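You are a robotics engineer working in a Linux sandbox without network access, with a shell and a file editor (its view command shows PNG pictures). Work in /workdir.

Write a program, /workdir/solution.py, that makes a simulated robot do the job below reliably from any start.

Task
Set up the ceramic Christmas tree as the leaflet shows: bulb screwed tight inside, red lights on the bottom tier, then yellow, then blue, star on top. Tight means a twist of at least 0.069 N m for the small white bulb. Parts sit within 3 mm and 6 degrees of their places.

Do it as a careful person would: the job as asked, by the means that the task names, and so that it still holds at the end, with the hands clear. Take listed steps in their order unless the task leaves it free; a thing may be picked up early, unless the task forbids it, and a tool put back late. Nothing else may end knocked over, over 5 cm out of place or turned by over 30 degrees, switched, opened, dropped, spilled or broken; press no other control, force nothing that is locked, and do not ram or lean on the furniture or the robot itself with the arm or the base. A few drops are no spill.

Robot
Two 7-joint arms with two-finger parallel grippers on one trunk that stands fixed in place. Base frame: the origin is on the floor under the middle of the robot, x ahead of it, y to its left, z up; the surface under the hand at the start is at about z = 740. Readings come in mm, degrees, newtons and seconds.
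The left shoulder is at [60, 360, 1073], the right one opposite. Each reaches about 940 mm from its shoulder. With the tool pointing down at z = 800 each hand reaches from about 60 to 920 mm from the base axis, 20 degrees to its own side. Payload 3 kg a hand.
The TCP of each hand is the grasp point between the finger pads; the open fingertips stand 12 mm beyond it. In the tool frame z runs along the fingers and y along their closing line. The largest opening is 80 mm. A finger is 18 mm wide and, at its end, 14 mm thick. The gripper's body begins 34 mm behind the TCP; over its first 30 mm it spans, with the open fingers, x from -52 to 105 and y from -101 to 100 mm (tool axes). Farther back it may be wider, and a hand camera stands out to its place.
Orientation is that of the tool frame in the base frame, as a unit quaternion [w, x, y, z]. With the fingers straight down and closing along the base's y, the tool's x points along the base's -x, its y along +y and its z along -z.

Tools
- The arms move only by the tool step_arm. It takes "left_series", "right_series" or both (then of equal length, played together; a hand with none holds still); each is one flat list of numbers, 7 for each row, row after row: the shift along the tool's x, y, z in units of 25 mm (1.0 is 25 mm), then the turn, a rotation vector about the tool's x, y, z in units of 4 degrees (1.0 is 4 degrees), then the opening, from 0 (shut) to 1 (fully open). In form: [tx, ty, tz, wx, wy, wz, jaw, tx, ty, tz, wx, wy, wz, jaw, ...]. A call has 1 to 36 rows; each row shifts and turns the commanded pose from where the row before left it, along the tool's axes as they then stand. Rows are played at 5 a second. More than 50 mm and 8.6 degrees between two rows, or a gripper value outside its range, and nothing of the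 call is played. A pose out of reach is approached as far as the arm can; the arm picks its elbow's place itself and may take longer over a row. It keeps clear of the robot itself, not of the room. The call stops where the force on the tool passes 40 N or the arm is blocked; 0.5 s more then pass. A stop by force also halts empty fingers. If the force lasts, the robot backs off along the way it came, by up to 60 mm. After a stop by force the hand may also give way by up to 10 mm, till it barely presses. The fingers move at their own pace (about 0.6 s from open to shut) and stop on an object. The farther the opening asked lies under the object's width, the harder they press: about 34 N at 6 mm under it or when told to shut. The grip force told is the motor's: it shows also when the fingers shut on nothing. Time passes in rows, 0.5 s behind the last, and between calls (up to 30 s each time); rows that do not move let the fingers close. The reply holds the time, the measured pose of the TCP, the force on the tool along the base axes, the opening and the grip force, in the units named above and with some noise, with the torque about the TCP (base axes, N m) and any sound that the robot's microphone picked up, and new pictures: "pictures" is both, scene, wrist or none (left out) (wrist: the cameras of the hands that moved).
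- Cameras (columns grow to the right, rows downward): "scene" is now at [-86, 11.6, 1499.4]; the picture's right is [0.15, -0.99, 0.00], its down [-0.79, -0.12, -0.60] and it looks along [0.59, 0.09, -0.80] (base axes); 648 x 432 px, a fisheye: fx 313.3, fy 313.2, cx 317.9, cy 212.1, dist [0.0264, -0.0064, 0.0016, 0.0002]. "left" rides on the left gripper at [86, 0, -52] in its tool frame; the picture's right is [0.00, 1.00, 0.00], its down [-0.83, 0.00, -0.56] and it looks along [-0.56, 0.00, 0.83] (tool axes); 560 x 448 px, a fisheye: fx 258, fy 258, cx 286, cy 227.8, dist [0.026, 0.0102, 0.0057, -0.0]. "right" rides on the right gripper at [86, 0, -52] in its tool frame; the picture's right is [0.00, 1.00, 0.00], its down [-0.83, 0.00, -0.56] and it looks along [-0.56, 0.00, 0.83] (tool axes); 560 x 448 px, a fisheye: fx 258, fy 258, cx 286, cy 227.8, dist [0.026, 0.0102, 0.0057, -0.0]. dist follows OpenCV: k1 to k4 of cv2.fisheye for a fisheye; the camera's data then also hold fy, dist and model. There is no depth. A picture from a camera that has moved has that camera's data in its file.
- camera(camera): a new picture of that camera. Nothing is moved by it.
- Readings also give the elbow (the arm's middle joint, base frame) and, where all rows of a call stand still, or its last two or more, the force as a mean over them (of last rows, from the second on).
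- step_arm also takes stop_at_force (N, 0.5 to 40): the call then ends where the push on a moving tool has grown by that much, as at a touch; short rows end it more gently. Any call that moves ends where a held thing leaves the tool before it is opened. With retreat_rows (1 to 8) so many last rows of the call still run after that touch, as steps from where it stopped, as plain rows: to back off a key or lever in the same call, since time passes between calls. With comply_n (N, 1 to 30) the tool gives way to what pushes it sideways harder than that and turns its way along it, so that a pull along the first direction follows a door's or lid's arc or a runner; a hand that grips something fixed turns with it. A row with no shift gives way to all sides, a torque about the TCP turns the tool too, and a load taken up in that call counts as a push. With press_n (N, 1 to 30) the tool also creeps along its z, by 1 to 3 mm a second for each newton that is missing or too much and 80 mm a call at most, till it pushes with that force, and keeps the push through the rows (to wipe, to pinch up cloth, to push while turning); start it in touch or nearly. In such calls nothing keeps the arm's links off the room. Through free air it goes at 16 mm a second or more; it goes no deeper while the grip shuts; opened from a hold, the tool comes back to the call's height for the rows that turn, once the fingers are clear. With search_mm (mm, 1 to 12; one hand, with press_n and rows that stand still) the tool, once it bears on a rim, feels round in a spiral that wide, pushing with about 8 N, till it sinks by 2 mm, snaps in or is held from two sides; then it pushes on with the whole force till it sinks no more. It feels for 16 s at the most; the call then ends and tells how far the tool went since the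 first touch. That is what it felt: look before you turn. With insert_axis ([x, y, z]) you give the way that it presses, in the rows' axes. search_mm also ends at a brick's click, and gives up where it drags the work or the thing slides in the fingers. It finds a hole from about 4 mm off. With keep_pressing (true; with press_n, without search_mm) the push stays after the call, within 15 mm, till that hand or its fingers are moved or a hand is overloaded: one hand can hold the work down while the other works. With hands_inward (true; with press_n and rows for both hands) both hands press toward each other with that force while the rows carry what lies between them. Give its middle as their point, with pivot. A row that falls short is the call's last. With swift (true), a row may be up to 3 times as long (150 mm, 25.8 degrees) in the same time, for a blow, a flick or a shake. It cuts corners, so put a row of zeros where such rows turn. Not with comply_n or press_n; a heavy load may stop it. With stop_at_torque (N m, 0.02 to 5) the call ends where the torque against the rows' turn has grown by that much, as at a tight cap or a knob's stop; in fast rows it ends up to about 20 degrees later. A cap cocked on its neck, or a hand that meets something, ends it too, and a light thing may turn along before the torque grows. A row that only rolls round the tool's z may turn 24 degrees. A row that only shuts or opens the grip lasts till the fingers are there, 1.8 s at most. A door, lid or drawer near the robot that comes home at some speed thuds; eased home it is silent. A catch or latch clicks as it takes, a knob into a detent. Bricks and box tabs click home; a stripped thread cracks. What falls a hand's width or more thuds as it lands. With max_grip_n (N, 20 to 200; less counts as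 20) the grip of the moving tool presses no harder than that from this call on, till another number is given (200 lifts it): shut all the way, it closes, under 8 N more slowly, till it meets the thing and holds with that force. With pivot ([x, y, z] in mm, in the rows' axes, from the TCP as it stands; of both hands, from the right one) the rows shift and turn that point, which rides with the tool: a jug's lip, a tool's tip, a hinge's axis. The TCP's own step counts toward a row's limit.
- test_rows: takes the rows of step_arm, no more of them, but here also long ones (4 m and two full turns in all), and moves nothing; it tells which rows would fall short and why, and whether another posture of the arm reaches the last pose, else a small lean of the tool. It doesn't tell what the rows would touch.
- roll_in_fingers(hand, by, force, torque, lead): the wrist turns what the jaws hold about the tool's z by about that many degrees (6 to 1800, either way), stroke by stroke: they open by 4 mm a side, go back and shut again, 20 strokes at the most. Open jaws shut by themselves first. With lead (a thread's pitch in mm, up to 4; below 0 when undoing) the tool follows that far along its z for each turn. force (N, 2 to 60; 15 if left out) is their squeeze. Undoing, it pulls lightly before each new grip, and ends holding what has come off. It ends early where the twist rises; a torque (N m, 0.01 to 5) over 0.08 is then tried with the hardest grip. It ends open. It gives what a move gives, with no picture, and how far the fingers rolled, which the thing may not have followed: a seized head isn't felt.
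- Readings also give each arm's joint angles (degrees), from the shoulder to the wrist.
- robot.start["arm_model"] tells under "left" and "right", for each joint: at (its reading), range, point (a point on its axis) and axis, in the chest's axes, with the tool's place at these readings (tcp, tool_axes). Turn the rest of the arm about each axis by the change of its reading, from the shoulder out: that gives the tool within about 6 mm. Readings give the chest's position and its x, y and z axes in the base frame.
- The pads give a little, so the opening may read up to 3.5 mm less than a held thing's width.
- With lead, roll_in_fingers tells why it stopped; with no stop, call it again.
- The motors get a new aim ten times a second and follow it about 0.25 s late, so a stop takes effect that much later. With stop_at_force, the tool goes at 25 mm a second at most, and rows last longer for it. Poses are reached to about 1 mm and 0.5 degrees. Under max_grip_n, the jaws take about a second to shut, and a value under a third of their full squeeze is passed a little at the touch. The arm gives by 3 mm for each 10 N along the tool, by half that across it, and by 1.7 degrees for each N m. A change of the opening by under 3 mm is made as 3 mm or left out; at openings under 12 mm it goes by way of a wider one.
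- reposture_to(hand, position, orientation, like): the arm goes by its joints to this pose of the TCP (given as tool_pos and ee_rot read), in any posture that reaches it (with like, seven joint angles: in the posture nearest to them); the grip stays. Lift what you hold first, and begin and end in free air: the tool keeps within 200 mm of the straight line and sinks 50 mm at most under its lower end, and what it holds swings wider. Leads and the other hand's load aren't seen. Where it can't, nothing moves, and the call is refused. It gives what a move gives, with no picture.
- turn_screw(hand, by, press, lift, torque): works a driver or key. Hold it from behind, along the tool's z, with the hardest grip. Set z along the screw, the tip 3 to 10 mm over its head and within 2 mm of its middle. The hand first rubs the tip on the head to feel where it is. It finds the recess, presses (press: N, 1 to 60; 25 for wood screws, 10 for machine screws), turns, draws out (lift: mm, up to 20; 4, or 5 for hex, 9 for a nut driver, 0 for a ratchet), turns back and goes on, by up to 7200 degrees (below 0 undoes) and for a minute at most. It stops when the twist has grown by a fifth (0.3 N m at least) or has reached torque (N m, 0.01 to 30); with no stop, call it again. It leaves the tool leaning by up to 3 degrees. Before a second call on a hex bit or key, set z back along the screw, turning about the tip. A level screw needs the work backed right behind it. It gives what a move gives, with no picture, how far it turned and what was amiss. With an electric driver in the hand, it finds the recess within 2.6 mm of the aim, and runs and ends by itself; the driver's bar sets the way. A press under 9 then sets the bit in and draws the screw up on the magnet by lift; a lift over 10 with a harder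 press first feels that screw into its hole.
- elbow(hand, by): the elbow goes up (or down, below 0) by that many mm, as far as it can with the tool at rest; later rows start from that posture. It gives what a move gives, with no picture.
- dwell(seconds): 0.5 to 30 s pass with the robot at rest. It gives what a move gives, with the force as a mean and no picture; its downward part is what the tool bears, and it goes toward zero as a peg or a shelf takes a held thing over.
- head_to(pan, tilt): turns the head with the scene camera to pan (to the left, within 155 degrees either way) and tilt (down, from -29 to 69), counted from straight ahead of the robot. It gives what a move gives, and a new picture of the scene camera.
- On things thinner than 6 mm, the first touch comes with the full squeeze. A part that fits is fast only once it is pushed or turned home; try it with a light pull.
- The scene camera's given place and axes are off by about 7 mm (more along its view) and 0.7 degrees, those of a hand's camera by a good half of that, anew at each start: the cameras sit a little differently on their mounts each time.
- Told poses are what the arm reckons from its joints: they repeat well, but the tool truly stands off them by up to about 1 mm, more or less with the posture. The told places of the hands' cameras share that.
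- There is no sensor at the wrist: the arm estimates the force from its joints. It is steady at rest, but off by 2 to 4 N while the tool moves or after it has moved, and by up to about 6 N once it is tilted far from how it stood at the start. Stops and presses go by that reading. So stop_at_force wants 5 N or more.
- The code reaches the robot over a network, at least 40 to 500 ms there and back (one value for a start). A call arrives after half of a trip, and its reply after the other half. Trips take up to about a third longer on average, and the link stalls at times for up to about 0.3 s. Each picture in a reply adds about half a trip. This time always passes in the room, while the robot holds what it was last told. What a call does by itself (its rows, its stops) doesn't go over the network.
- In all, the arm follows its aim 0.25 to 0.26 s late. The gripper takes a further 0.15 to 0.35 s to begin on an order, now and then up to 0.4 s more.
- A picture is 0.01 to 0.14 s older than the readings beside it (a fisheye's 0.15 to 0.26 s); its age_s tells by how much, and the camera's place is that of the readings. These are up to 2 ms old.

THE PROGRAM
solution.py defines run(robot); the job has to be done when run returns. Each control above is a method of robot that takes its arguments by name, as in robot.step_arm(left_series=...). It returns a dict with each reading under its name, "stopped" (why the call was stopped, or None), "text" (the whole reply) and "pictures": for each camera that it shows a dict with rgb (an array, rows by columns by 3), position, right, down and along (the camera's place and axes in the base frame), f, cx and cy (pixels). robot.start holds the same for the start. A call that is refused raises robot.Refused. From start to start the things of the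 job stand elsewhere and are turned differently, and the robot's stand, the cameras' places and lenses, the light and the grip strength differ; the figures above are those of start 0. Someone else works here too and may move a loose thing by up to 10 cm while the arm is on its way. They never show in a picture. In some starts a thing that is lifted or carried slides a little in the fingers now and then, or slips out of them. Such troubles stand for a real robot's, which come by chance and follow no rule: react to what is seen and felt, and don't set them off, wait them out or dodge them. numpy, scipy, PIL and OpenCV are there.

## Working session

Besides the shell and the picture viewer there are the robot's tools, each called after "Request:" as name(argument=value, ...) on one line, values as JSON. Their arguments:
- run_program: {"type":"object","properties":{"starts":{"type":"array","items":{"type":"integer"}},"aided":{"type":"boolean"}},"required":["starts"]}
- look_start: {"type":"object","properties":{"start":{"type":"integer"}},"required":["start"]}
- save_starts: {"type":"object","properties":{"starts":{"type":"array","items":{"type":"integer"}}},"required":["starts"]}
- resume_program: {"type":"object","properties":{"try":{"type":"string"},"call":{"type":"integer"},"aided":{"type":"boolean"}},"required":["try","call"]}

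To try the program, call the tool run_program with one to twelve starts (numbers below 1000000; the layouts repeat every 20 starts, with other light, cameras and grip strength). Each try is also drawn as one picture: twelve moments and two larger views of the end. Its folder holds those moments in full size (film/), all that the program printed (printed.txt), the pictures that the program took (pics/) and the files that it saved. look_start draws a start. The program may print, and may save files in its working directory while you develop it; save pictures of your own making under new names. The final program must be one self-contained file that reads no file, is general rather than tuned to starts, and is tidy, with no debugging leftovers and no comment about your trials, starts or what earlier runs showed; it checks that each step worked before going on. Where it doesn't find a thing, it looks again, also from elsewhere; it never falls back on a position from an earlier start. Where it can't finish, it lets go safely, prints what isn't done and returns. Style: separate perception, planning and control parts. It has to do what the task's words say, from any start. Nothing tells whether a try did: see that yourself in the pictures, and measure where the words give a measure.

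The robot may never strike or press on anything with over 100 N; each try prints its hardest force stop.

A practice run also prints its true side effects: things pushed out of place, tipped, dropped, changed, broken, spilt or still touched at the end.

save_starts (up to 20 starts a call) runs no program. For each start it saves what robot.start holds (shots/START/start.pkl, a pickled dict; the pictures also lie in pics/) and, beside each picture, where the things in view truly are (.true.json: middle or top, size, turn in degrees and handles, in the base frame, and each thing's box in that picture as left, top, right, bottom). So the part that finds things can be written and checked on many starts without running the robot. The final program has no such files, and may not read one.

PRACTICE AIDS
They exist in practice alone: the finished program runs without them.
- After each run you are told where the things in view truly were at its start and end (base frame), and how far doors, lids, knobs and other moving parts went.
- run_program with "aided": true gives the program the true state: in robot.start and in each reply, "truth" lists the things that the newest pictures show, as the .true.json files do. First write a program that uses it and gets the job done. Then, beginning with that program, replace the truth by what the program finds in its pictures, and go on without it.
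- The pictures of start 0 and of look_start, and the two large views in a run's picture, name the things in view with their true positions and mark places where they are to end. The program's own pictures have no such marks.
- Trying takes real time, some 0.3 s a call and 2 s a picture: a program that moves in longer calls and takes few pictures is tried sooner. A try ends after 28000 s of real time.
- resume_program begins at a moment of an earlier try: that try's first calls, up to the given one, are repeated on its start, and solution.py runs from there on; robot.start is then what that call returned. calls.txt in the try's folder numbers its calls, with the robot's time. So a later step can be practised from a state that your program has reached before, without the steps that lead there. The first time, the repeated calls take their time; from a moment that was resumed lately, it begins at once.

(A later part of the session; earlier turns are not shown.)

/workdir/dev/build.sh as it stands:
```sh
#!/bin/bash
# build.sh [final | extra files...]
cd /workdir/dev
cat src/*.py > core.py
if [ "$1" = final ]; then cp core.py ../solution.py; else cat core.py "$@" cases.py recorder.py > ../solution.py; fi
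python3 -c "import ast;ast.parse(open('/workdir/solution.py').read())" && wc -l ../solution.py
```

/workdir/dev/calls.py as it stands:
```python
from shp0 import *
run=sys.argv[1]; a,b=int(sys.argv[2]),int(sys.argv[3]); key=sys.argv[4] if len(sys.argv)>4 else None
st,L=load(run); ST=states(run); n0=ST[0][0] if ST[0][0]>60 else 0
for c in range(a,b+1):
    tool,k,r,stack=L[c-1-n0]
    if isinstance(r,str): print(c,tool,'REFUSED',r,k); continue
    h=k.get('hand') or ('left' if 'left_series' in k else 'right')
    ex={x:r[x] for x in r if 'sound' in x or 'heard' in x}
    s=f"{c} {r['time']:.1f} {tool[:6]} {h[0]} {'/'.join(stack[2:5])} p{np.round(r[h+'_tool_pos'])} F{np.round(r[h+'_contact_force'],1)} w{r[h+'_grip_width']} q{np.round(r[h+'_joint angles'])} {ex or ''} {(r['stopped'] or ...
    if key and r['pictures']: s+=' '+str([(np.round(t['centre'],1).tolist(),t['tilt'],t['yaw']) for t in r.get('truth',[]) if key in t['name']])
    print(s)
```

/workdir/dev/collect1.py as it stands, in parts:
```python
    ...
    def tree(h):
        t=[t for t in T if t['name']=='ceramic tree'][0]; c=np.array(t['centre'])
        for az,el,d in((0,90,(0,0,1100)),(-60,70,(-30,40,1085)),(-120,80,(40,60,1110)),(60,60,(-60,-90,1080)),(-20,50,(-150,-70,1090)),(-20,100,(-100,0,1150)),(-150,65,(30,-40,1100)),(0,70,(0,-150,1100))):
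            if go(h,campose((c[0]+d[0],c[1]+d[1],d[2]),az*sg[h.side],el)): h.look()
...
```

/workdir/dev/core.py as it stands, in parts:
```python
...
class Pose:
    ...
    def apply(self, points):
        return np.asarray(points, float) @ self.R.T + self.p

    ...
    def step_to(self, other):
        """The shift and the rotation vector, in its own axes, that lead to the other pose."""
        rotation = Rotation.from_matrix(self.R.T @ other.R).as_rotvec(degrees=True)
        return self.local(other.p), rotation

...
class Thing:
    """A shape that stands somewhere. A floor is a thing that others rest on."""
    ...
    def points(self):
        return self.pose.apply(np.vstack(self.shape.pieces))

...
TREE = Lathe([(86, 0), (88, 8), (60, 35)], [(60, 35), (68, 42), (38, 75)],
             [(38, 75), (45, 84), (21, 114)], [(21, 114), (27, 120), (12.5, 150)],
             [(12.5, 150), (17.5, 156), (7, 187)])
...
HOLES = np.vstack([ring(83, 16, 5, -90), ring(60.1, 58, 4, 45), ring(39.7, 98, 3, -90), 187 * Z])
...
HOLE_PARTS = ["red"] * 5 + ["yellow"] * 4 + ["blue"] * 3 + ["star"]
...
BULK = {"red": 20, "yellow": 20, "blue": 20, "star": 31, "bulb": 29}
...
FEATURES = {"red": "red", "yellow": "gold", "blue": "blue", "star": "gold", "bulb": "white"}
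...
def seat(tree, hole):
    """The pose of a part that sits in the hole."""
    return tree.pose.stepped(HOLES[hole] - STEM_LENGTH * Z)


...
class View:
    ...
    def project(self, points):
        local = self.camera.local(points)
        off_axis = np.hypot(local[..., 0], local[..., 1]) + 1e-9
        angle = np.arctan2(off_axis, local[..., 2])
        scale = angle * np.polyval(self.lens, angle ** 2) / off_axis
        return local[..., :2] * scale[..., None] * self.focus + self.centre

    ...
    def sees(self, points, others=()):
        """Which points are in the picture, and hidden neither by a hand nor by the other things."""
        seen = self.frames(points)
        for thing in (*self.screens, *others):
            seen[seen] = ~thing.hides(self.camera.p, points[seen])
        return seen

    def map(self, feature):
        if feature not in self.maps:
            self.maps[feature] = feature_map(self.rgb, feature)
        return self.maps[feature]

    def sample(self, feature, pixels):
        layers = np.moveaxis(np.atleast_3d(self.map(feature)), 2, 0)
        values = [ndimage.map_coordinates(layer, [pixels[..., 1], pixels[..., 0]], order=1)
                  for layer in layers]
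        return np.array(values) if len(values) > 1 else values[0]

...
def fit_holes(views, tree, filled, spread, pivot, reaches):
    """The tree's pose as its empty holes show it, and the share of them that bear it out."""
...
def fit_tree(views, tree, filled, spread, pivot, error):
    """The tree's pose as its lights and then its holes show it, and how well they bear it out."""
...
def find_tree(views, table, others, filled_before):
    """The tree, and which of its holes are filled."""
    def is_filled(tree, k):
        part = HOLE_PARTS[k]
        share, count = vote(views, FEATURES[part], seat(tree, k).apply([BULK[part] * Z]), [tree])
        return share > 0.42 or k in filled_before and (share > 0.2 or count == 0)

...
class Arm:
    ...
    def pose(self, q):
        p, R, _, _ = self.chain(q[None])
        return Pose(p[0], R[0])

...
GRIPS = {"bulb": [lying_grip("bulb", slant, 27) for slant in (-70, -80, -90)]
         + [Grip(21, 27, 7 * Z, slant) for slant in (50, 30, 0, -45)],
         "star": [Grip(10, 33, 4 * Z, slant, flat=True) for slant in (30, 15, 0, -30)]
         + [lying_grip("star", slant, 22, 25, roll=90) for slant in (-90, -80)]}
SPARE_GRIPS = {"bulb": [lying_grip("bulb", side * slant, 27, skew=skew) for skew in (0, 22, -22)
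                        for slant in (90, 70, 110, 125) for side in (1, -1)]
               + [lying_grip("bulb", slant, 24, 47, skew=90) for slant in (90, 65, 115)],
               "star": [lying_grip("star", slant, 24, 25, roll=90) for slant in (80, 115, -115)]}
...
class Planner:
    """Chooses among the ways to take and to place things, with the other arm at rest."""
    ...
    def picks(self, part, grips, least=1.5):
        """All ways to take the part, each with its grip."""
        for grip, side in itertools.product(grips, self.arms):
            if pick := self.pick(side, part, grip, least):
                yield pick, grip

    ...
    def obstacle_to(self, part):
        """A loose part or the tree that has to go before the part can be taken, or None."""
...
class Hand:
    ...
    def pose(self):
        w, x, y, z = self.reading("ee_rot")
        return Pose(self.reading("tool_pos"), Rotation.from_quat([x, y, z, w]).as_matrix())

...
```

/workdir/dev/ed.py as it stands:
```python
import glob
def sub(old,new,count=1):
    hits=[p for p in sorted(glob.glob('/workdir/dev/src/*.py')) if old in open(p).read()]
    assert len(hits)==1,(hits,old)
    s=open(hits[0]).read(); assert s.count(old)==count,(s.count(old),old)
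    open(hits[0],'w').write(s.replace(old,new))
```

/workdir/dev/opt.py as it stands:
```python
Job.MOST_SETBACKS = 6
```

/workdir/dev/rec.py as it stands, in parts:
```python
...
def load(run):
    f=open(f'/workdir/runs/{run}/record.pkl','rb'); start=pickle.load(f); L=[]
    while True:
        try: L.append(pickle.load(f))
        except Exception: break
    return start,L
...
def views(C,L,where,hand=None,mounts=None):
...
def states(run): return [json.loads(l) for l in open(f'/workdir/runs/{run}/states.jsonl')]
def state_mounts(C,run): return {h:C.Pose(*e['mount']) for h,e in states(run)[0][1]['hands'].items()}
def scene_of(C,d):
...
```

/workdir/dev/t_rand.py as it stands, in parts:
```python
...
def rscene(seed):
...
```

```bash
cd /workdir/dev; export OMP_NUM_THREADS=1 OPENBLAS_NUM_THREADS=1; awk '$1>=645 && $1<=705' ../runs/034_start110/log.txt | cut -c1-130; python3 calls.py 034_start110 657 665 | cut -c1-200; echo; awk '$1>=600 && $1<=660' ../runs/034_start112/log.txt | cut -c1-130;  python3 calls.py 034_start112 609 615 | cut -c1-200; echo; awk '$1>=560 && $1<=700' ../runs/034_start116/log.txt | cut -c1-130
```

```text
 656  1360    tray (640.0,79.1,749.7) tree (689.2,48.0,788.7) base (689.3,48.1,754.7) loose 0 filled 12
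 656  1360 CARRY tree left (689,48,789) (689,48,789) turn0
 660  1373    refind tree d(3.5,1.3,-5.0) t0.0 q0.91
 661  1376    refind tree d(-3.0,1.2,0.0) t0.0 q0.84
 663  1379    feel short (-0.1,0.3,41.3) dF(0.3,0.4,-1.8)
 663  1379 !! the fingers met something at the tree q0.84
 665  1384 SURVEY
657 1366.3 step_a l call/play/set_opening p[ 330.  520. 1150.] F[-0.2  1.2  0.3] w47.6 q[-17. -46. -10. 147.  -8.  79. -23.]  
658 1369.1 repost l call/reposture/swing p[ 574.  375. 1172.] F[-0.2  0.1  1.9] w47.6 q[  0.  -9.   0. 114.  -6.  75. -36.]  
659 1371.9 repost l call/reposture/swing p[ 688.   48. 1055.] F[-1.7  1.8  0.2] w47.6 q[ 19.  29.  10.  81.  -5.  71. -48.]  
660 1373.3 step_a l call/play/move p[ 689.   47. 1054.] F[-1.8  1.6  0.4] w47.6 q[ 19.  29.  10.  80.  -5.  71. -49.]  
661 1376.1 step_a l call/play/move p[693.  48. 985.] F[-1.   0.3  0.8] w47.6 q[ 18.  33.  10.  85.  -6.  62. -50.]  
662 1377.5 step_a l call/play/move p[690.  50. 981.] F[-0.6 -0.7  3.7] w47.6 q[ 18.  32.  10.  87.  -6.  62. -50.]  
663 1378.8 step_a l call/play/feel p[690.  51. 981.] F[-0.3 -0.3  1.9] w47.6 q[ 18.  32.  10.  87.  -6.  62. -50.]  stopped in row 3 (left hand): the force 
664 1381.7 step_a l call/play/move p[ 581.  376. 1138.] F[ 0.3 -1.2  1.5] w47.6 q[  4.  -7.  -3. 117.  -7.  70. -36.]  
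665 1383.9 repost l call/reposture/swing p[ 330.  520. 1150.] F[0.5 0.3 0.2] w47.6 q[-17. -46. -10. 147.  -8.  79. -23.]  

 601  1233    hold change (1.2,-0.0,0.1,-0.1,0.1,0.1) q0.69
 606  1246    refind tree d(0.1,0.3,0.0) t0.0 q0.75
 606  1246    follow (-0.4,0.0,0.1) q0.72
 609  1251    feel short (-0.9,-0.5,2.2) dF(-1.8,-1.9,-1.0)
 610  1253    follow (0.3,0.2,0.2) q0.72
 612  1256    feel short (-2.7,-2.4,5.5) dF(0.6,-1.1,-0.1)
 613  1257 !! the right arm doesn't reach there q0.75
 614  1259    feel short (-1.3,-1.3,-19.9) dF(-1.0,0.9,-1.7)
 617  1267 SURVEY
 640  1307    tray (640.0,129.1,750.0) tree (706.9,258.6,784.5) base (706.8,258.6,750.5) loose 0 filled 12
 640  1307  INSERT
 640  1307  ASIDE
 644  1318    feel short (-0.0,-0.2,0.1) dF(0.8,0.2,1.3)
 648  1325    refind star d(1.2,1.2,-0.1) t0.2 q0.94
 648  1325 TAKE star left g0 (467,-230,769) t0 s-1.4
 656  1346    confirm star d(-0.8,-0.3,-0.1) t0.4 q0.87
 657  1348    refind star d(-0.7,0.8,0.3) t0.3 q0.92
 659  1353    feel short (0.2,-0.2,-0.4) dF(-0.8,0.4,-0.6)
 660  1354    refine star d(-0.4,0.3,0.0) t0.3 q0.82
609 1251.1 step_a r call/play/feel p[ 706.  256. 1002.] F[-2.9 -2.  -1.1] w8.7 q[43. 70.  1. 27. -3. 55.  4.]  
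610 1252.8 step_a r call/play/move p[ 707.  255. 1013.] F[-1.4  0.2 -0.2] w8.7 q[44. 70.  1. 26. -3. 55.  4.]  
611 1254.0 step_a r call/play/move p[ 707.  255. 1013.] F[-1.4  0.2 -0.2] w8.7 q[44. 70.  1. 26. -3. 55.  4.]  
612 1255.7 step_a r call/play/feel p[ 706.  255. 1005.] F[-0.8 -0.9 -0.3] w8.7 q[44. 68. -1. 29. -1. 54.  4.]  
613 1257.0 step_a r call/play/move p[ 705.  254. 1009.] F[-0.5 -1.4 -0.6] w8.7 q[44. 66. -1. 32. -1. 53.  4.]  
614 1259.0 step_a r call/play/feel p[ 704.  253. 1029.] F[-1.5 -0.5 -2.3] w8.7 q[44. 66. -1. 29. -1. 56.  4.]  
615 1261.7 step_a r call/play/move p[ 782.  -99. 1178.] F[ 1.1 -1.  -0.1] w8.7 q[25. 29. -6. 68. -2. 64. -6.]  

 561  1115    feel short (0.3,0.0,6.0) dF(-2.1,1.5,10.9)
 564  1121    refind tree d(-0.8,1.2,-2.0) t0.0 q0.81
 564  1121 TAKE yellow left g1 (662,-25,767) t0 s-0.7
 571  1131    confirm yellow d(0.3,0.7,-0.0) t0.3 q0.76
 572  1133    refind yellow d(0.8,-0.1,-1.4) t0.1 q0.90
 574  1136    feel short (0.1,-0.2,0.1) dF(-1.8,-1.6,-0.7)
 575  1137    refine yellow d(-0.7,0.3,-0.9) t0.2 q0.81
 576  1139    grasp w11.0 off(1.1,-0.0,0.6) a0.1
 578  1141  INSERT
 580  1144    stopped: stopped in row 1 (left hand): the held thing left the tool; the commanded pose is now the measured one
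 580  1144 !! the yellow part slipped out of the fingers q0.81
 583  1152 SURVEY
 607  1189    tray (643.2,180.6,749.7) tree (715.3,180.7,783.6) base (715.1,180.6,749.6) loose 5 filled 8
 607  1189 !! no hand can take a yellow part q0.71
 607  1189 SURVEY
 631  1244    tray (643.2,180.6,749.7) tree (715.7,181.0,784.5) base (715.5,181.0,750.5) loose 5 filled 8
 631  1244 TAKE yellow right g47 (655,-13,754) t90 s-0.4
 635  1268    confirm yellow d(1.2,1.0,0.0) t89.5 q0.79
 636  1270    refind yellow d(0.9,-0.6,1.9) t90.1 q0.99
 638  1273    feel short (0.2,0.1,-0.7) dF(-1.4,0.0,0.3)
 639  1274    refine yellow d(-0.1,0.0,-0.2) t90.3 q0.65
 640  1276    grasp w32.6 off(-0.2,0.0,-0.4) a0.2
 642  1278  ASIDE
 649  1290    feel short (-0.0,0.2,1.6) dF(-2.5,-0.5,2.6)
 653  1296    refind yellow d(0.2,0.6,0.1) t89.9 q0.89
 653  1296 CARRY tree left (716,181,785) (716,181,785) turn45
 661  1313    refind tree d(0.5,0.8,-0.8) t0.0 q0.90
 662  1315    refind tree d(0.2,0.2,0.0) t0.0 q0.90
 664  1319    feel short (0.4,-0.4,-0.0) dF(2.3,2.9,0.3)
 665  1320    grasp w34.7 off(0.7,0.0,-0.3) a0.0
 668  1325    tree in hand (3.3,-0.0,-1.6,0.2,-1.8,-0.9) q0.80
 670  1327    feel short (0.7,-0.3,1.7) dF(-0.2,-0.1,0.3)
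 673  1333    refind tree d(-0.6,-0.3,1.4) t0.0 q0.90
 673  1333 TAKE yellow left g5 (470,-32,747) t90 s-0.2
 678  1343    confirm yellow d(1.0,2.5,-0.1) t89.5 q0.66
 679  1344    refind yellow d(0.5,-0.3,-0.2) t90.0 q1.01
 681  1348    feel short (0.3,-0.4,-0.4) dF(3.2,-1.6,0.7)
 682  1349    refine yellow d(-0.3,-0.1,-0.8) t89.4 q0.62
 683  1350    grasp w10.8 off(-0.4,-0.0,0.2) a0.9
 685  1353  INSERT
 685  1353  STATION
```

```bash
cd /workdir/dev; export OMP_NUM_THREADS=1 OPENBLAS_NUM_THREADS=1; cat > x2.py <<'EOF'
from t_rand import *
col={'red':(0,0,255),'yellow':(0,190,220),'blue':(255,0,0),'star':(0,120,255),'bulb':(120,120,120),'base':(0,0,0),'tree':(0,150,0),'rack':(90,140,170),'tray':(150,150,150),'leaflet':(200,0,200)}
I=[]; out={}
for s in map(int,sys.argv[1:]):
    S=rscene(s); P=Planner(ARMS,S)
    bad=[t for t in S.loose if (t.pose.tilt>45 or 1) and not any(P.picks(t,GRIPS[t.name]+SPARE_GRIPS[t.name],0.4)) and not P.obstacle_to(t)]
    for b in bad:
        im=np.full((300,300,3),255,np.uint8); c=b.middle
        px=lambda P:np.int32(np.c_[150-(P[:,1]-c[1])*2, 150-(P[:,0]-c[0])*2])
        for t in [S.tray,*S.racks,S.leaflet,S.base,S.tree,*S.loose]:
            h=cv2.convexHull(px(t.points())); cv2.polylines(im,[h],True,col[t.name],1)
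            if t.name in BULK: cv2.fillPoly(im,[h],col[t.name])
        cv2.putText(im,'%d %s t%.0f'%(s,np.round(c).astype(int),b.pose.tilt),(3,15),0,0.5,(0,0,0),1); cv2.rectangle(im,(0,0),(299,299),(0,0,0)); I.append(im)
while len(I)%5: I.append(I[0]*0)
cv2.imwrite('a.png',np.vstack([np.hstack(I[k:k+5]) for k in range(0,len(I),5)]))
EOF
timeout 560 python3 x2.py 107 108 114 115 145 147 174 185 201 205
```

```text
(no output)
```

View /workdir/dev/a.png

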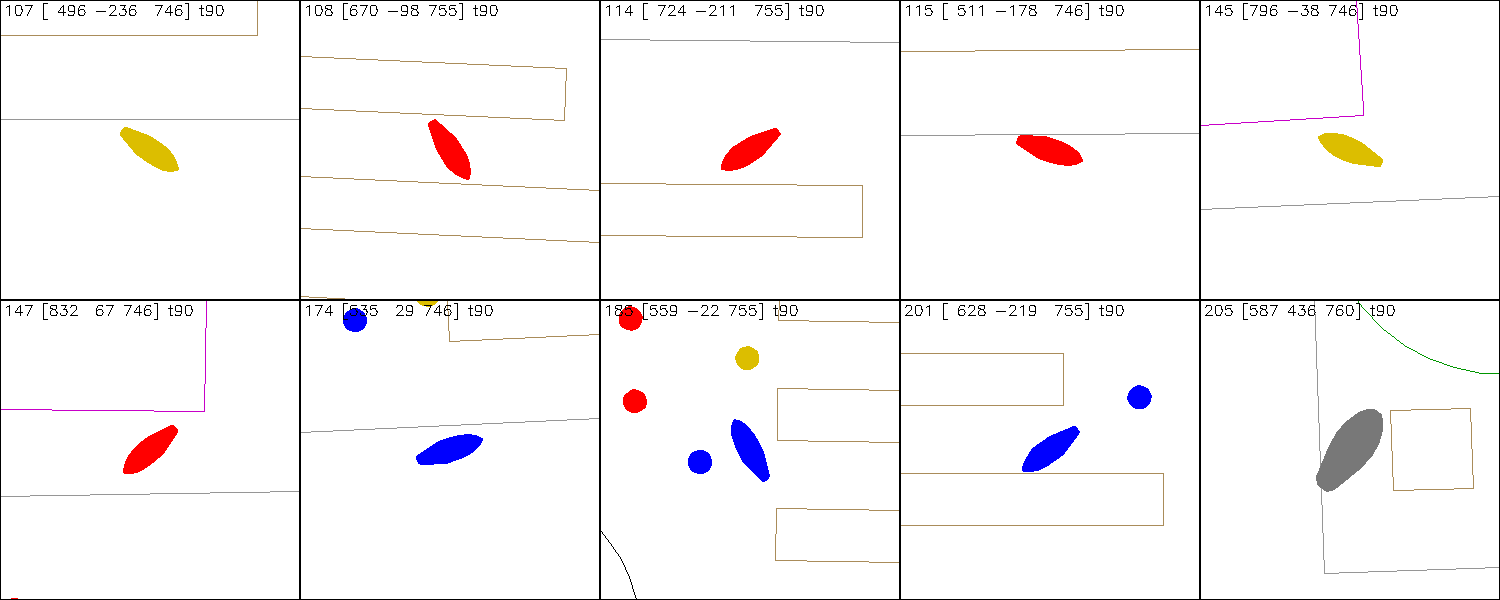

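```bash
cd /workdir/dev; awk '$1>=590' ../runs/034_start110/log.txt | cut -c1-130
```

```text
 593  1243    accepted 12 q0.96
 595  1248 SURVEY
 656  1360    tray (640.0,79.1,749.7) tree (689.2,48.0,788.7) base (689.3,48.1,754.7) loose 0 filled 12
 656  1360 CARRY tree left (689,48,789) (689,48,789) turn0
 660  1373    refind tree d(3.5,1.3,-5.0) t0.0 q0.91
 661  1376    refind tree d(-3.0,1.2,0.0) t0.0 q0.84
 663  1379    feel short (-0.1,0.3,41.3) dF(0.3,0.4,-1.8)
 663  1379 !! the fingers met something at the tree q0.84
 665  1384 SURVEY
 725  1494    tray (640.0,79.1,749.7) tree (693.8,46.5,783.7) base (693.8,46.5,749.7) loose 0 filled 13
```

```bash
cd /workdir/dev; export OMP_NUM_THREADS=1 OPENBLAS_NUM_THREADS=1; cat t_sv.py surveys.py | head -70; cat src/30_perception.py
```

```text
from surveys import *
for run in chosen():
    T=truth(stnum(run)%20); V=sv(run); t0=time.time()
    S=Scene(V); S.update(V,[]); s=run[9:]+' n=%d %s'%(len(S.loose),S.filled or '')+str({n:S.missing(n) for n in BULK if S.missing(n)} or '')
    for p in S.loose:
        t=min([t for t in T if short(t['name'])==p.name],key=lambda t:np.linalg.norm(p.middle-t['centre'])); e=np.linalg.norm(p.middle-t['centre'])
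        if e>9: s+=' FALSE %s %s'%(p.name,p.middle.round())
        elif abs(t['tilt']-p.pose.tilt)>10 or e>4: s+=' (%s e%.0f t%.0f/%d h%.0f)'%(p.name[:3],e,p.pose.tilt,t['tilt'],heading_of(p.pose.axis))
    print(s,'%.0fs'%(time.time()-t0),flush=True)
from t_col import *
NEW=sorted(p.split('/')[-2] for p in glob.glob('/workdir/runs/*/log.txt') if p.split('/')[-2]>'028')
def new_mounts(run):
    if os.path.exists(f'/workdir/runs/{run}/states.jsonl'): return state_mounts(C,run)
    return mounts(run)
def sv(run):
    if run in NEW:
        L=load(run)[1]; return views(C,L[:70],'survey',None,new_mounts(run))[:8]
    return surv(run)
def chosen(): return (ALL+NEW)[int(sys.argv[1])::2] if sys.argv[1] in '01' else sys.argv[1:]
# ======================================================================================
# Perception
# ======================================================================================

def feature_map(rgb, name):
    """How much each pixel looks like the named feature; an edge of it is a step of about 1."""
    red, green, blue = np.log(cv2.GaussianBlur(np.float32(rgb), (0, 0), 0.6) + 8).transpose(2, 0, 1)
    warm, cold = red - green, blue - green
    if name == "red":
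        return ramp(warm, 0.5, 1.1)
    if name == "blue":
        return ramp(cold, 0.25, 0.65)
    if name in ("gold", "gilt"):
        return ramp(-cold - warm, 0.45, 0.85) * ramp(warm, -0.15, 0.05) * ramp(-warm, -1.1, -0.8)
    if name == "green":
        return ramp(-warm, 0.15, 0.4) * ramp(-cold, 0.1, 0.3)
    if name == "tan":
        return ramp(-cold, 0.22, 0.42) * ramp(warm, 0.02, 0.12)
    if name == "white":
        plain = ramp(cold, -0.35, -0.25) * ramp(-cold, -0.3, -0.15)
        ground = np.log(cv2.medianBlur(np.uint8(rgb[..., 2]), 61) + 8.0)
        return plain * ramp(blue - np.maximum(ground, np.median(blue)), 0.15, 0.4)
    if name == "pale":
        return ramp(blue - np.median(blue), 0.25, 0.55)
    if name in ("bright", "dark"):
        return np.exp(blue / 2) * (0.3 if name == "bright" else -0.3)
    if name == "colour":
        return np.stack([red, green, blue], -1)
    if name == "collar":
        return cv2.GaussianBlur(ramp(warm, -0.55, -0.1) * ramp(green, 3.8, 4.6), (0, 0), 2)
    if name == "hole":
        return dark_spots(np.exp(np.minimum(red, green))) / 15
    if name == "near hole":
        spots = cv2.dilate(feature_map(rgb, "hole").clip(0, 1), np.ones((5, 5)))
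        return 0.35 * spots + 0.65 * feature_map(rgb, "collar")
    raise KeyError(name)


def dark_spots(image):
    """The least curvature of the brightness, at the scale where it is greatest."""
    answers = []
    for scale in (1.0, 1.5, 2.2, 3.2):
        smooth = cv2.GaussianBlur(image, (0, 0), scale)
        xx, xy, yy = (cv2.Sobel(smooth, -1, 2 - k, k) / 4 for k in range(3))
        answers.append(((xx + yy) / 2 - np.hypot((xx - yy) / 2, xy)) * scale ** 2)
    return np.max(answers, 0)


class View:
    """A picture of a hand's fisheye camera, with the pose it was taken from."""

    IMAGE_CIRCLE = 275

    def __init__(self, picture, tool, mount, opening):
        self.rgb, self.tool, self.opening = np.asarray(picture["rgb"]), tool, opening
        self.camera = tool @ mount
        self.focus = np.array([picture["f"], picture["fy"]])
        self.centre = np.array([picture["cx"], picture["cy"]])
        self.lens = [*np.asarray(picture["dist"])[::-1], 1]
        self.screens = hand_as_things(tool, opening, HAND_BLOCKS[:1])
        self.maps = {}

    def project(self, points):
        local = self.camera.local(points)
        off_axis = np.hypot(local[..., 0], local[..., 1]) + 1e-9
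        angle = np.arctan2(off_axis, local[..., 2])
        scale = angle * np.polyval(self.lens, angle ** 2) / off_axis
        return local[..., :2] * scale[..., None] * self.focus + self.centre

    def rays(self, pixels):
        flat = (np.asarray(pixels, float) - self.centre) / self.focus
        angle = bent = np.linalg.norm(flat, axis=-1, keepdims=True) + 1e-9
        for _ in range(6):
            angle = bent / np.polyval(self.lens, angle ** 2)
        return np.concatenate([flat / bent * np.sin(angle), np.cos(angle)], -1) @ self.camera.R.T

    def frames(self, points):
        """Which points are in the picture."""
        pixels = self.project(points)
        return (((pixels > 3) & (pixels < np.subtract(self.rgb.shape[1::-1], 4))).all(-1)
                & (np.linalg.norm(pixels - self.centre, axis=-1) < self.IMAGE_CIRCLE))

    def sees(self, points, others=()):
        """Which points are in the picture, and hidden neither by a hand nor by the other things."""
        seen = self.frames(points)
        for thing in (*self.screens, *others):
            seen[seen] = ~thing.hides(self.camera.p, points[seen])
        return seen

    def map(self, feature):
        if feature not in self.maps:
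            self.maps[feature] = feature_map(self.rgb, feature)
        return self.maps[feature]

    def sample(self, feature, pixels):
        layers = np.moveaxis(np.atleast_3d(self.map(feature)), 2, 0)
        values = [ndimage.map_coordinates(layer, [pixels[..., 1], pixels[..., 0]], order=1)
                  for layer in layers]
        return np.array(values) if len(values) > 1 else values[0]

    def normals(self, points, along):
        """Unit vectors in the picture, across the lines through the points."""
        tangents = unit(self.project(points + 0.05 * unit(along)) - self.project(points))
        return tangents[:, ::-1] * (1, -1)

    def trace(self, feature, points, normals, reach):
        """Where, along the normals, the feature ends, and how sharply it does (0 to 1)."""
        pixels, offsets = self.project(points), np.arange(-reach - 2, reach + 2.1, 0.5)
        glossy = feature in ("white", "gilt")   # they mirror other colours, so any change will do
        profiles = self.sample("colour" if glossy else feature,
                               pixels[:, None] + offsets[:, None] * normals[:, None])
        fall = -6 * ndimage.gaussian_filter1d(profiles, 1.5, axis=-1, order=1)
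        if glossy:
            change = np.linalg.norm(fall, axis=0) + 3 * np.linalg.norm(fall - fall.mean(0), axis=0)
            fall = np.sqrt(0.01 + change) - 0.1
        best = 4 + (fall * (1 - 0.5 * (offsets / (reach + 2)) ** 2))[:, 4:-4].argmax(1)
        before, at, after = (fall[np.arange(len(best)), best + k] for k in (-1, 0, 1))
        nudge = np.clip((after - before) / np.maximum(4 * at - 2 * (before + after), 1e-6), -1, 1)
        return pixels + (offsets[best] + nudge / 2)[:, None] * normals, ramp(at, 0.15, 0.6)


def vote(views, feature, points, others=()):
    """How much of the feature the views show at the points, and how many of them see each."""
    seen = np.array([view.sees(points, others) for view in views])
    values = np.array([view.sample(feature, view.project(points)) for view in views])
    return (values * seen).sum(0) / np.maximum(seen.sum(0), 1), seen.sum(0)


# ---- Fitting models to edges

def silhouette(view, pose, pieces):
    """For each convex piece, points on its outline that no other one covers, with their normals."""
    pieces = [pose.apply(piece) for piece in pieces]
    eye = Pose.along(view.camera.p, np.vstack(pieces).mean(0) - view.camera.p)

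    def flatten(points):
        local = eye.local(points)
        return local[:, :2] / np.maximum(local[:, 2:], 1)

    loops = [piece[cv2.convexHull(np.float32(flatten(piece)), returnPoints=False).ravel()]
             for piece in pieces]
    outlines = []
    for loop in loops:
        sides = np.roll(loop, -1, 0) - loop
        lengths = np.linalg.norm(view.project(loop + sides) - view.project(loop), axis=1)
        marks = np.linspace(0, lengths.sum(), int(np.clip(lengths.sum() / 2.5, 12, 120)), False)
        position = np.interp(marks + 1e-3, np.r_[0, lengths.cumsum()], np.arange(len(loop) + 1))
        side = np.minimum(position.astype(int), len(loop) - 1)
        points = loop[side] + (position - side)[:, None] * sides[side]
        free = np.ones(len(points), bool)
        for other in (flatten(other) for other in loops if other is not loop):
            outward = unit(np.roll(other, -1, 0) - other)[:, ::-1] * (1, -1)
            outside = np.einsum("nkd,kd->nk", flatten(points)[:, None] - other, outward).max(1)
            free &= outside > 0.7 / view.focus[0]
        outlines.append((points[free], view.normals(points[free], sides[side[free]])))
    return outlines


def edges_of(name, others=()):
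    """The function that lists a thing's edges in a view: feature, points and outward normals."""
    def edges(view, pose):
        for group in LOOKS[name]:
            features, pieces = zip(*group)
            for feature, (points, normals) in zip(features, silhouette(view, pose, pieces)):
                seen = view.sees(points, others)
                yield feature, points[seen], normals[seen]
    return edges


def solve(misfit, start, spread):
    """The parameters that make the misfits small, and stray from zero by about their spread."""
    x, nudges = start / spread, 1e-3 * np.eye(len(spread))
    for _ in range(2):
        errors, *nudged = (np.concatenate(misfit((x + d) * spread)) for d in (0, *nudges))
        slopes, step = (np.transpose(nudged) - errors[:, None]) / 1e-3, np.zeros(len(x))
        for _ in range(5):
            weighted = slopes.T / np.sqrt(1 + (errors + slopes @ step) ** 2)
            step = -np.linalg.solve(weighted @ slopes + np.eye(len(x)), weighted @ errors + x)
        x = x + step
    return x * spread


def fit_edges(views, edges, place, spread, reaches=(5, 3, 2)):
    """Moves a model, set by place(parameters, view), till its edges lie on those in the views.

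    Gives the parameters and the share of its edges that the views bear out. One more
    parameter takes up the blur that makes all outlines a little wider or narrower.
    """
    def misfit(x):
        poses = {view: place(x[:-1], view) for view in views}
        return [(((view.project(poses[view].apply(points)) - found) * normals).sum(1) + x[-1])
                * sharpness * 2 for view, points, found, normals, sharpness in traces]

    x, spread = np.zeros(len(spread) + 1), np.array([*spread, 0.4])
    for reach in reaches:
        traces = []
        for view in views:
            pose = place(x[:-1], view)
            for feature, points, normals in edges(view, pose):
                found, sharpness = view.trace(feature, points, normals, reach)
                traces.append((view, pose.local(points), found, normals, sharpness))
        count = sum(len(trace[1]) for trace in traces)
        if count < 8:
            return x[:-1], 0.0
        # Neighbouring points err together: an outline counts as a few measurements only.
        x = solve(misfit, x, spread * min(1, np.sqrt(4 * len(traces) / count)))
    sharpness = np.concatenate([trace[-1] for trace in traces])
    return x[:-1], np.mean((sharpness > 0.3) & (abs(np.concatenate(misfit(x))) < 2.5 * sharpness))


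def adjusted(pose, x, pivot):
    """The pose, shifted by x[:3] and turned by x[3:6] about the pivot, in the outer frame's axes."""
    rotation = turn(x[3:6])
    return Pose(pivot + x[:3] + rotation @ (pose.p - pivot), rotation @ pose.R)


def reaches_for(views, point, errors):
    """How many pixels to search, for errors of so many mm at the point."""
    scale = max(view.focus[0] / np.linalg.norm(view.camera.p - point) for view in views)
    return [max(2, round(2 * error * scale) / 2) for error in errors]


def fit_thing(views, thing, spread, reaches=(5, 3, 2), others=()):
    """The thing's pose as the views show it, and how well they bear it out."""
    middle = thing.middle
    x, quality = fit_edges(views, edges_of(thing.name, others),
                           lambda x, view: adjusted(thing.pose, x, middle), spread, reaches)
    return adjusted(thing.pose, x, middle), quality


def fit_mount(views):
    """Where the camera sits on the hand, from views of its fingers at several openings."""
    def edges(view, pose):
        lines = [(*edge, view.opening / 2, 5) for edge in FINGER_EDGES] + [(*BODY_EDGE, 0, 4)]
        for (first, last, dark, shift, count), mirror in itertools.product(lines, (1, -1)):
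            flip = np.array([1, mirror, 1])
            points = pose.apply((np.linspace(first, last, count) + shift * Y) * flip)
            normals = view.normals(points, points[-1] - points[0])
            darker = view.project(points + 0.1 * pose.R @ (dark * flip)) - view.project(points)
            normals *= np.sign((darker * normals).sum(1, keepdims=True))
            framed = view.frames(points)
            yield "bright", points[framed], normals[framed]

    def mount(x):
        return CAMERA_MOUNT.stepped(x[:3], x[3:])

    def attempt(rough):
        x, quality = fit_edges(
            views, edges, lambda x, view: view.camera @ mount(rough + x).inverse(),
            (3, 3, 5, 0.3, 0.3, 0.3), (12, 7, 4, 2, 2))
        return mount(rough + x), quality

    fits = map(attempt, grid((-6, 0, 6), (-6, 0, 6), (-10, 0, 10), [0], [0], [0]))
    best = max(fits, key=lambda fit: fit[1])[0]
    return attempt(np.r_[CAMERA_MOUNT.local(best.p), 0, 0, 0])
```

```bash
cd /workdir/dev; export OMP_NUM_THREADS=1 OPENBLAS_NUM_THREADS=1; cat > t_late2.py <<'EOF'
from shp0 import *
import glob,re,time
def later_surveys(run):
    st,L=load(run); ST=states(run); ms=state_mounts(C,run)
    lines=open(f'/workdir/runs/{run}/log.txt').read().split('\n')
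    V=views(C,L,'survey',None,ms); groups=[]
    for v in V:
        if groups and v.call-groups[-1][-1].call<12 and len(groups[-1])<8: groups[-1].append(v)
        else: groups.append([v])
    for g in groups[1:]:
        before=[d for k,d in ST if k<g[0].call]
        if before and len(g)>=6: yield g,scene_of(C,before[-1])
if __name__=='__main__':
    runs=sorted(p.split('/')[-1] for p in glob.glob('/workdir/runs/03[1234]_*'))
    runs=runs[int(sys.argv[1])::2] if sys.argv[1] in '01' else sys.argv[1:]
    for run in runs:
        s=run
        for V,S in later_surveys(run):
            t0=time.time()
            try: tree,filled=C.find_tree(V,S.height,[S.leaflet],S.filled)
            except C.Setback as e: s+=' | %d FAIL'%V[0].call; continue
            d,r=S.tree.pose.step_to(tree.pose)
            s+=' | %d d%.1f z%.1f r%.1f t%.1f %s%s'%(V[0].call,np.hypot(*d[:2]),d[2],r[2],tree.pose.tilt,'+%s'%sorted(filled-S.filled) if filled-S.filled else '',' -%s'%sorted(S.filled-filled) if S.filled-filled else '')
        print(s,flush=True)
EOF
(python3 t_late2.py 0 > o1.txt 2>&1 &) ; python3 t_late2.py 1 > o2.txt 2>&1; sleep 15; cat o1.txt o2.txt | cut -c5-260
```

```text
start41 | 561 d1.0 z-0.0 r-1.4 t0.0 +[12]
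start43 | 554 d1.8 z0.0 r0.9 t0.0 +[12]
start49 | 685 d2.1 z0.0 r-0.8 t0.0 +[12]
start56 | 145 d1.9 z0.2 r-0.1 t0.2  | 583 d1.2 z-0.0 r1.6 t0.0 +[12]
start44 | 560 d2.0 z-0.0 r-0.0 t0.0 +[12]
start48 | 592 d1.0 z-0.0 r0.1 t0.0 +[12]
start53 | 98 d54.4 z-0.6 r-0.9 t0.2  | 545 d1.7 z-0.0 r0.7 t0.0 +[12]
start59 | 537 d2.8 z-0.0 r-1.1 t0.0 +[12]
start62 | 221 d0.8 z0.5 r0.2 t0.1  | 739 d3.0 z0.0 r0.9 t0.0 +[12]
start90 | 566 d0.9 z-0.3 r-0.2 t0.1  | 617 d1.7 z0.3 r0.0 t0.0 +[12]
start100 | 557 d1.2 z0.0 r1.3 t0.0 +[12]
start105 | 531 d2.0 z-0.0 r0.4 t0.0 +[12]
start109 | 655 d1.2 z0.0 r-1.3 t0.0 +[12]
start112 | 620 d0.7 z0.5 r1.2 t0.1  | 687 d0.9 z-0.5 r0.0 t0.0 +[12]
start114 | 566 d1.1 z0.0 r2.3 t0.0 +[12]
start116 | 117 d1.0 z-0.5 r0.3 t0.1  | 410 d0.6 z-0.4 r0.8 t0.2  | 586 d1.3 z-0.1 r0.1 t0.4  | 610 d0.4 z0.9 r-0.1 t0.2  | 857 d1.7 z-0.0 r1.0 t0.0 +[12]
start78 | 554 d1.8 z-0.0 r1.0 t0.0 +[12]
start45 | 121 d90.6 z0.3 r0.0 t0.2  | 501 d1.3 z0.0 r0.1 t0.0 +[12]
start52 | 654 d1.8 z-0.0 r0.2 t0.0 +[12]
start70 | 347 d1.4 z-0.9 r-0.4 t0.2  | 371 d0.4 z0.1 r-0.0 t0.2  | 550 d1.1 z-0.3 r-0.3 t0.3  | 701 d3.2 z3.9 r1.0 t0.1  | 726 d1.0 z0.0 r-2.0 t0.0 +[12] -[8]
start47 | 452 d1.7 z-0.0 r0.6 t0.0 +[12]
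start51 | 548 d1.9 z-0.0 r0.2 t0.0 +[12]
start54 | 229 d0.6 z-0.2 r-0.0 t0.1  | 741 d0.9 z-0.0 r2.4 t0.0 +[12]
start61 | 247 d0.7 z-0.2 r0.3 t0.1  | 624 d0.6 z-0.0 r1.9 t0.0 +[12]
start77 | 568 d3.2 z-0.0 r-0.3 t0.0 +[12]
start98 | 184 d76.7 z0.4 r-0.4 t0.3  | 652 d2.5 z0.0 r0.9 t0.0 +[12]
start103 | 623 d2.6 z0.0 r0.1 t0.0 +[12]
start106 | 553 d2.6 z-0.0 r-1.9 t0.0 +[12]
start110 | 598 d4.3 z1.0 r0.8 t0.0  | 623 d2.6 z-0.0 r0.8 t0.0  -[9] | 668 d3.2 z-4.8 r-0.0 t0.1  | 693 d2.8 z-5.0 r-0.0 t0.0 +[12]
start113 | 569 d2.6 z-0.0 r-0.8 t0.0 +[12]
start115 | 571 d0.9 z0.0 r0.1 t0.0 +[12]
start121 | 436 d1.4 z-0.5 r-0.0 t0.2  | 799 d2.2 z-0.0 r0.6 t0.0 +[12]
```

```bash
cd /workdir/dev; export OMP_NUM_THREADS=1 OPENBLAS_NUM_THREADS=1; cat > e1.py <<'EOF'
from ed import sub
sub('''    def refined(pose):
        tree = Thing("tree", TREE, pose)
        filled = {k for k in range(len(HOLES)) if is_filled(tree, k)}
        collars = [view.sample("collar", view.project(pose.apply(HOLES[[k]])))
                   for view in views for k in holes_in_sight(view, tree) if k not in filled]
        tree.pose, holes = fit_holes(views, tree, filled, (3, 3, 2, 0.5, 0.5, 2), pose.p, (6, 3))
        quality = 0.25 * holes + 0.75 * np.mean(collars or 0)
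        return quality + (1 - quality) * len(filled) / len(HOLES), tree, filled
''','''    def filled_in(tree):
        return {k for k in range(len(HOLES)) if is_filled(tree, k)}

    def refined(pose):
        tree = Thing("tree", TREE, pose)
        filled = filled_in(tree)
        collars = [view.sample("collar", view.project(pose.apply(HOLES[[k]])))
                   for view in views for k in holes_in_sight(view, tree) if k not in filled]
        tree.pose, fit = fit_tree(views, tree, filled, (3, 3, 1.5, 0.5, 0.5, 2), pose.p, 5)
        quality, filled = 0.25 * fit + 0.75 * np.mean(collars or 0), filled_in(tree)
        return quality + (1 - quality) * len(filled) / len(HOLES), tree, filled
''')
EOF
python3 e1.py; ./build.sh devlog.py opt.py; (python3 t_late2.py 0 > o1.txt 2>&1 &) ; python3 t_late2.py 1 > o2.txt 2>&1; sleep 25; cat o1.txt o2.txt | cut -c10-260
```

```text
2367 ../solution.py
41 | 561 d0.7 z0.6 r-0.3 t0.1 +[12]
43 | 554 d1.4 z-0.1 r0.0 t0.6 +[12]
49 | 685 d1.1 z-0.6 r0.2 t0.1 +[12]
56 | 145 d1.7 z0.3 r0.0 t0.2  | 583 d1.2 z0.4 r0.4 t0.2 +[12]
44 | 560 d1.3 z-0.7 r-0.5 t0.4 +[12]
48 | 592 d1.1 z-1.0 r-0.6 t0.4 +[12]
53 | 98 d54.4 z-0.6 r-0.9 t0.2  | 545 d1.3 z-0.2 r0.1 t0.4 +[12]
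59 | 537 d1.0 z-0.4 r0.2 t0.2 +[12]
62 | 221 d0.8 z0.4 r0.2 t0.1  | 739 d1.7 z0.4 r0.9 t0.3 +[12]
90 | 566 d1.9 z-0.4 r0.1 t0.5  | 617 d0.9 z-1.2 r0.3 t0.4 +[12]
100 | 557 d1.5 z0.1 r0.3 t0.4 +[12]
105 | 531 d1.5 z-0.4 r-0.2 t0.5 +[12]
109 | 655 d0.6 z-0.2 r0.3 t0.2 +[12]
112 | 620 d0.8 z0.5 r0.1 t0.1  | 687 d0.8 z-0.6 r-1.1 t0.2 +[12]
114 | 566 d0.5 z1.1 r0.7 t0.4 +[12]
116 | 117 d1.0 z-0.6 r0.2 t0.2  | 410 d0.6 z-0.5 r0.7 t0.1  | 586 d1.8 z-0.5 r-0.1 t0.6  | 610 d0.1 z0.8 r-0.1 t0.3  | 857 d2.1 z-0.4 r0.1 t0.4 +[12]
78 | 554 d1.3 z-0.4 r-0.2 t0.4 +[12]
45 | 121 d90.6 z0.3 r0.0 t0.2  | 501 d0.9 z-0.8 r0.1 t0.2 +[12]
52 | 654 d0.7 z0.3 r-0.1 t0.1 +[12]
70 | 347 d1.7 z-0.7 r-0.6 t0.4  | 371 d0.3 z0.3 r0.0 t0.4  | 550 d1.2 z-0.4 r-0.5 t0.5  | 701 d2.5 z0.5 r-0.2 t0.4  | 726 d1.3 z0.1 r-0.1 t0.2 +[12] -[8]
47 | 452 d0.9 z0.1 r-0.0 t0.2 +[12]
51 | 548 d1.2 z-0.7 r-0.1 t0.3 +[12]
54 | 229 d0.5 z-0.0 r-0.0 t0.1  | 741 d0.7 z0.6 r-0.2 t0.3 +[12]
61 | 247 d0.7 z-0.1 r0.3 t0.1  | 624 d0.3 z-0.9 r0.1 t0.3 +[12]
77 | 568 d1.1 z-0.7 r-0.3 t0.3 +[12]
98 | 184 d76.7 z0.4 r-0.4 t0.3  | 652 d0.8 z0.6 r-0.4 t0.4 +[12]
103 | 623 d2.3 z-0.4 r-0.0 t0.4 +[12]
106 | 553 d0.8 z0.0 r-0.3 t0.2 +[12]
110 | 598 d1.3 z0.4 r-0.3 t0.3  | 623 d1.6 z-0.7 r-0.5 t0.2  -[9] | 668 d3.5 z-4.7 r-1.0 t0.4  | 693 d3.4 z-5.5 r-1.2 t0.1 +[12]
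113 | 569 d1.5 z-0.8 r-0.2 t0.4 +[12]
115 | 571 d0.6 z-0.6 r0.5 t0.3 +[12]
121 | 436 d1.4 z-0.7 r-0.1 t0.1  | 799 d1.5 z-0.6 r0.1 t0.1 +[12]
```

```bash
cd /workdir/dev; export OMP_NUM_THREADS=1 OPENBLAS_NUM_THREADS=1; cat > x1.py <<'EOF'
from t_late2 import *
run=sys.argv[1]
G=list(later_surveys(run)); V,S=G[int(sys.argv[2])]
tree,filled=C.find_tree(V,S.height,[S.leaflet],S.filled)
print([v.call for v in V],filled)
for k in range(13):
    P=C.seat(tree,k).apply([C.BULK[C.HOLE_PARTS[k]]*C.Z])
    print(k,[round(float(v.sample(C.FEATURES[C.HOLE_PARTS[k]],v.project(P))[0]),2) if v.sees(P,[tree])[0] else None for v in V])
I=[]
for v in V:
    c=v.project(tree.middle+30*C.Z); half=130*258/np.linalg.norm(v.camera.p-tree.middle); k=230/half
    A=np.array([[k,0,230-k*c[0]],[0,k,230-k*c[1]]]); I.append(cv2.warpAffine(v.rgb,A,(460,460),flags=cv2.INTER_CUBIC)[::-1,::-1])
while len(I)%4: I.append(I[0]*0)
cv2.imwrite('a.png',np.vstack([np.hstack(I[k:k+4]) for k in range(0,len(I),4)])[...,::-1])
EOF
python3 x1.py 034_start110 0
```

```text
[598, 601, 603, 606, 610, 613, 615, 618] {0, 1, 2, 3, 4, 5, 6, 7, 8, 9, 10, 11}
0 [None, None, 0.4, 0.98, 1.0, 1.0, 1.0, 1.0]
1 [None, 1.0, 1.0, None, None, 1.0, 0.0, None]
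2 [None, 1.0, 1.0, 1.0, None, None, None, None]
3 [1.0, 1.0, 1.0, 1.0, 1.0, 1.0, 1.0, 1.0]
4 [1.0, 0.28, 1.0, 1.0, 1.0, 1.0, 1.0, 1.0]
5 [None, 1.0, 1.0, 1.0, None, None, None, None]
6 [1.0, 1.0, 1.0, 1.0, 1.0, None, 1.0, None]
7 [1.0, None, 1.0, 1.0, 1.0, 1.0, 1.0, 1.0]
8 [None, 1.0, None, None, 0.97, 1.0, 1.0, 0.0]
9 [None, None, None, 0.05, 1.0, 1.0, 1.0, 1.0]
10 [None, 1.0, 1.0, 1.0, None, None, None, None]
11 [1.0, 1.0, 1.0, 1.0, 1.0, None, 1.0, None]
12 [None, None, None, None, None, None, 0.04, None]
```

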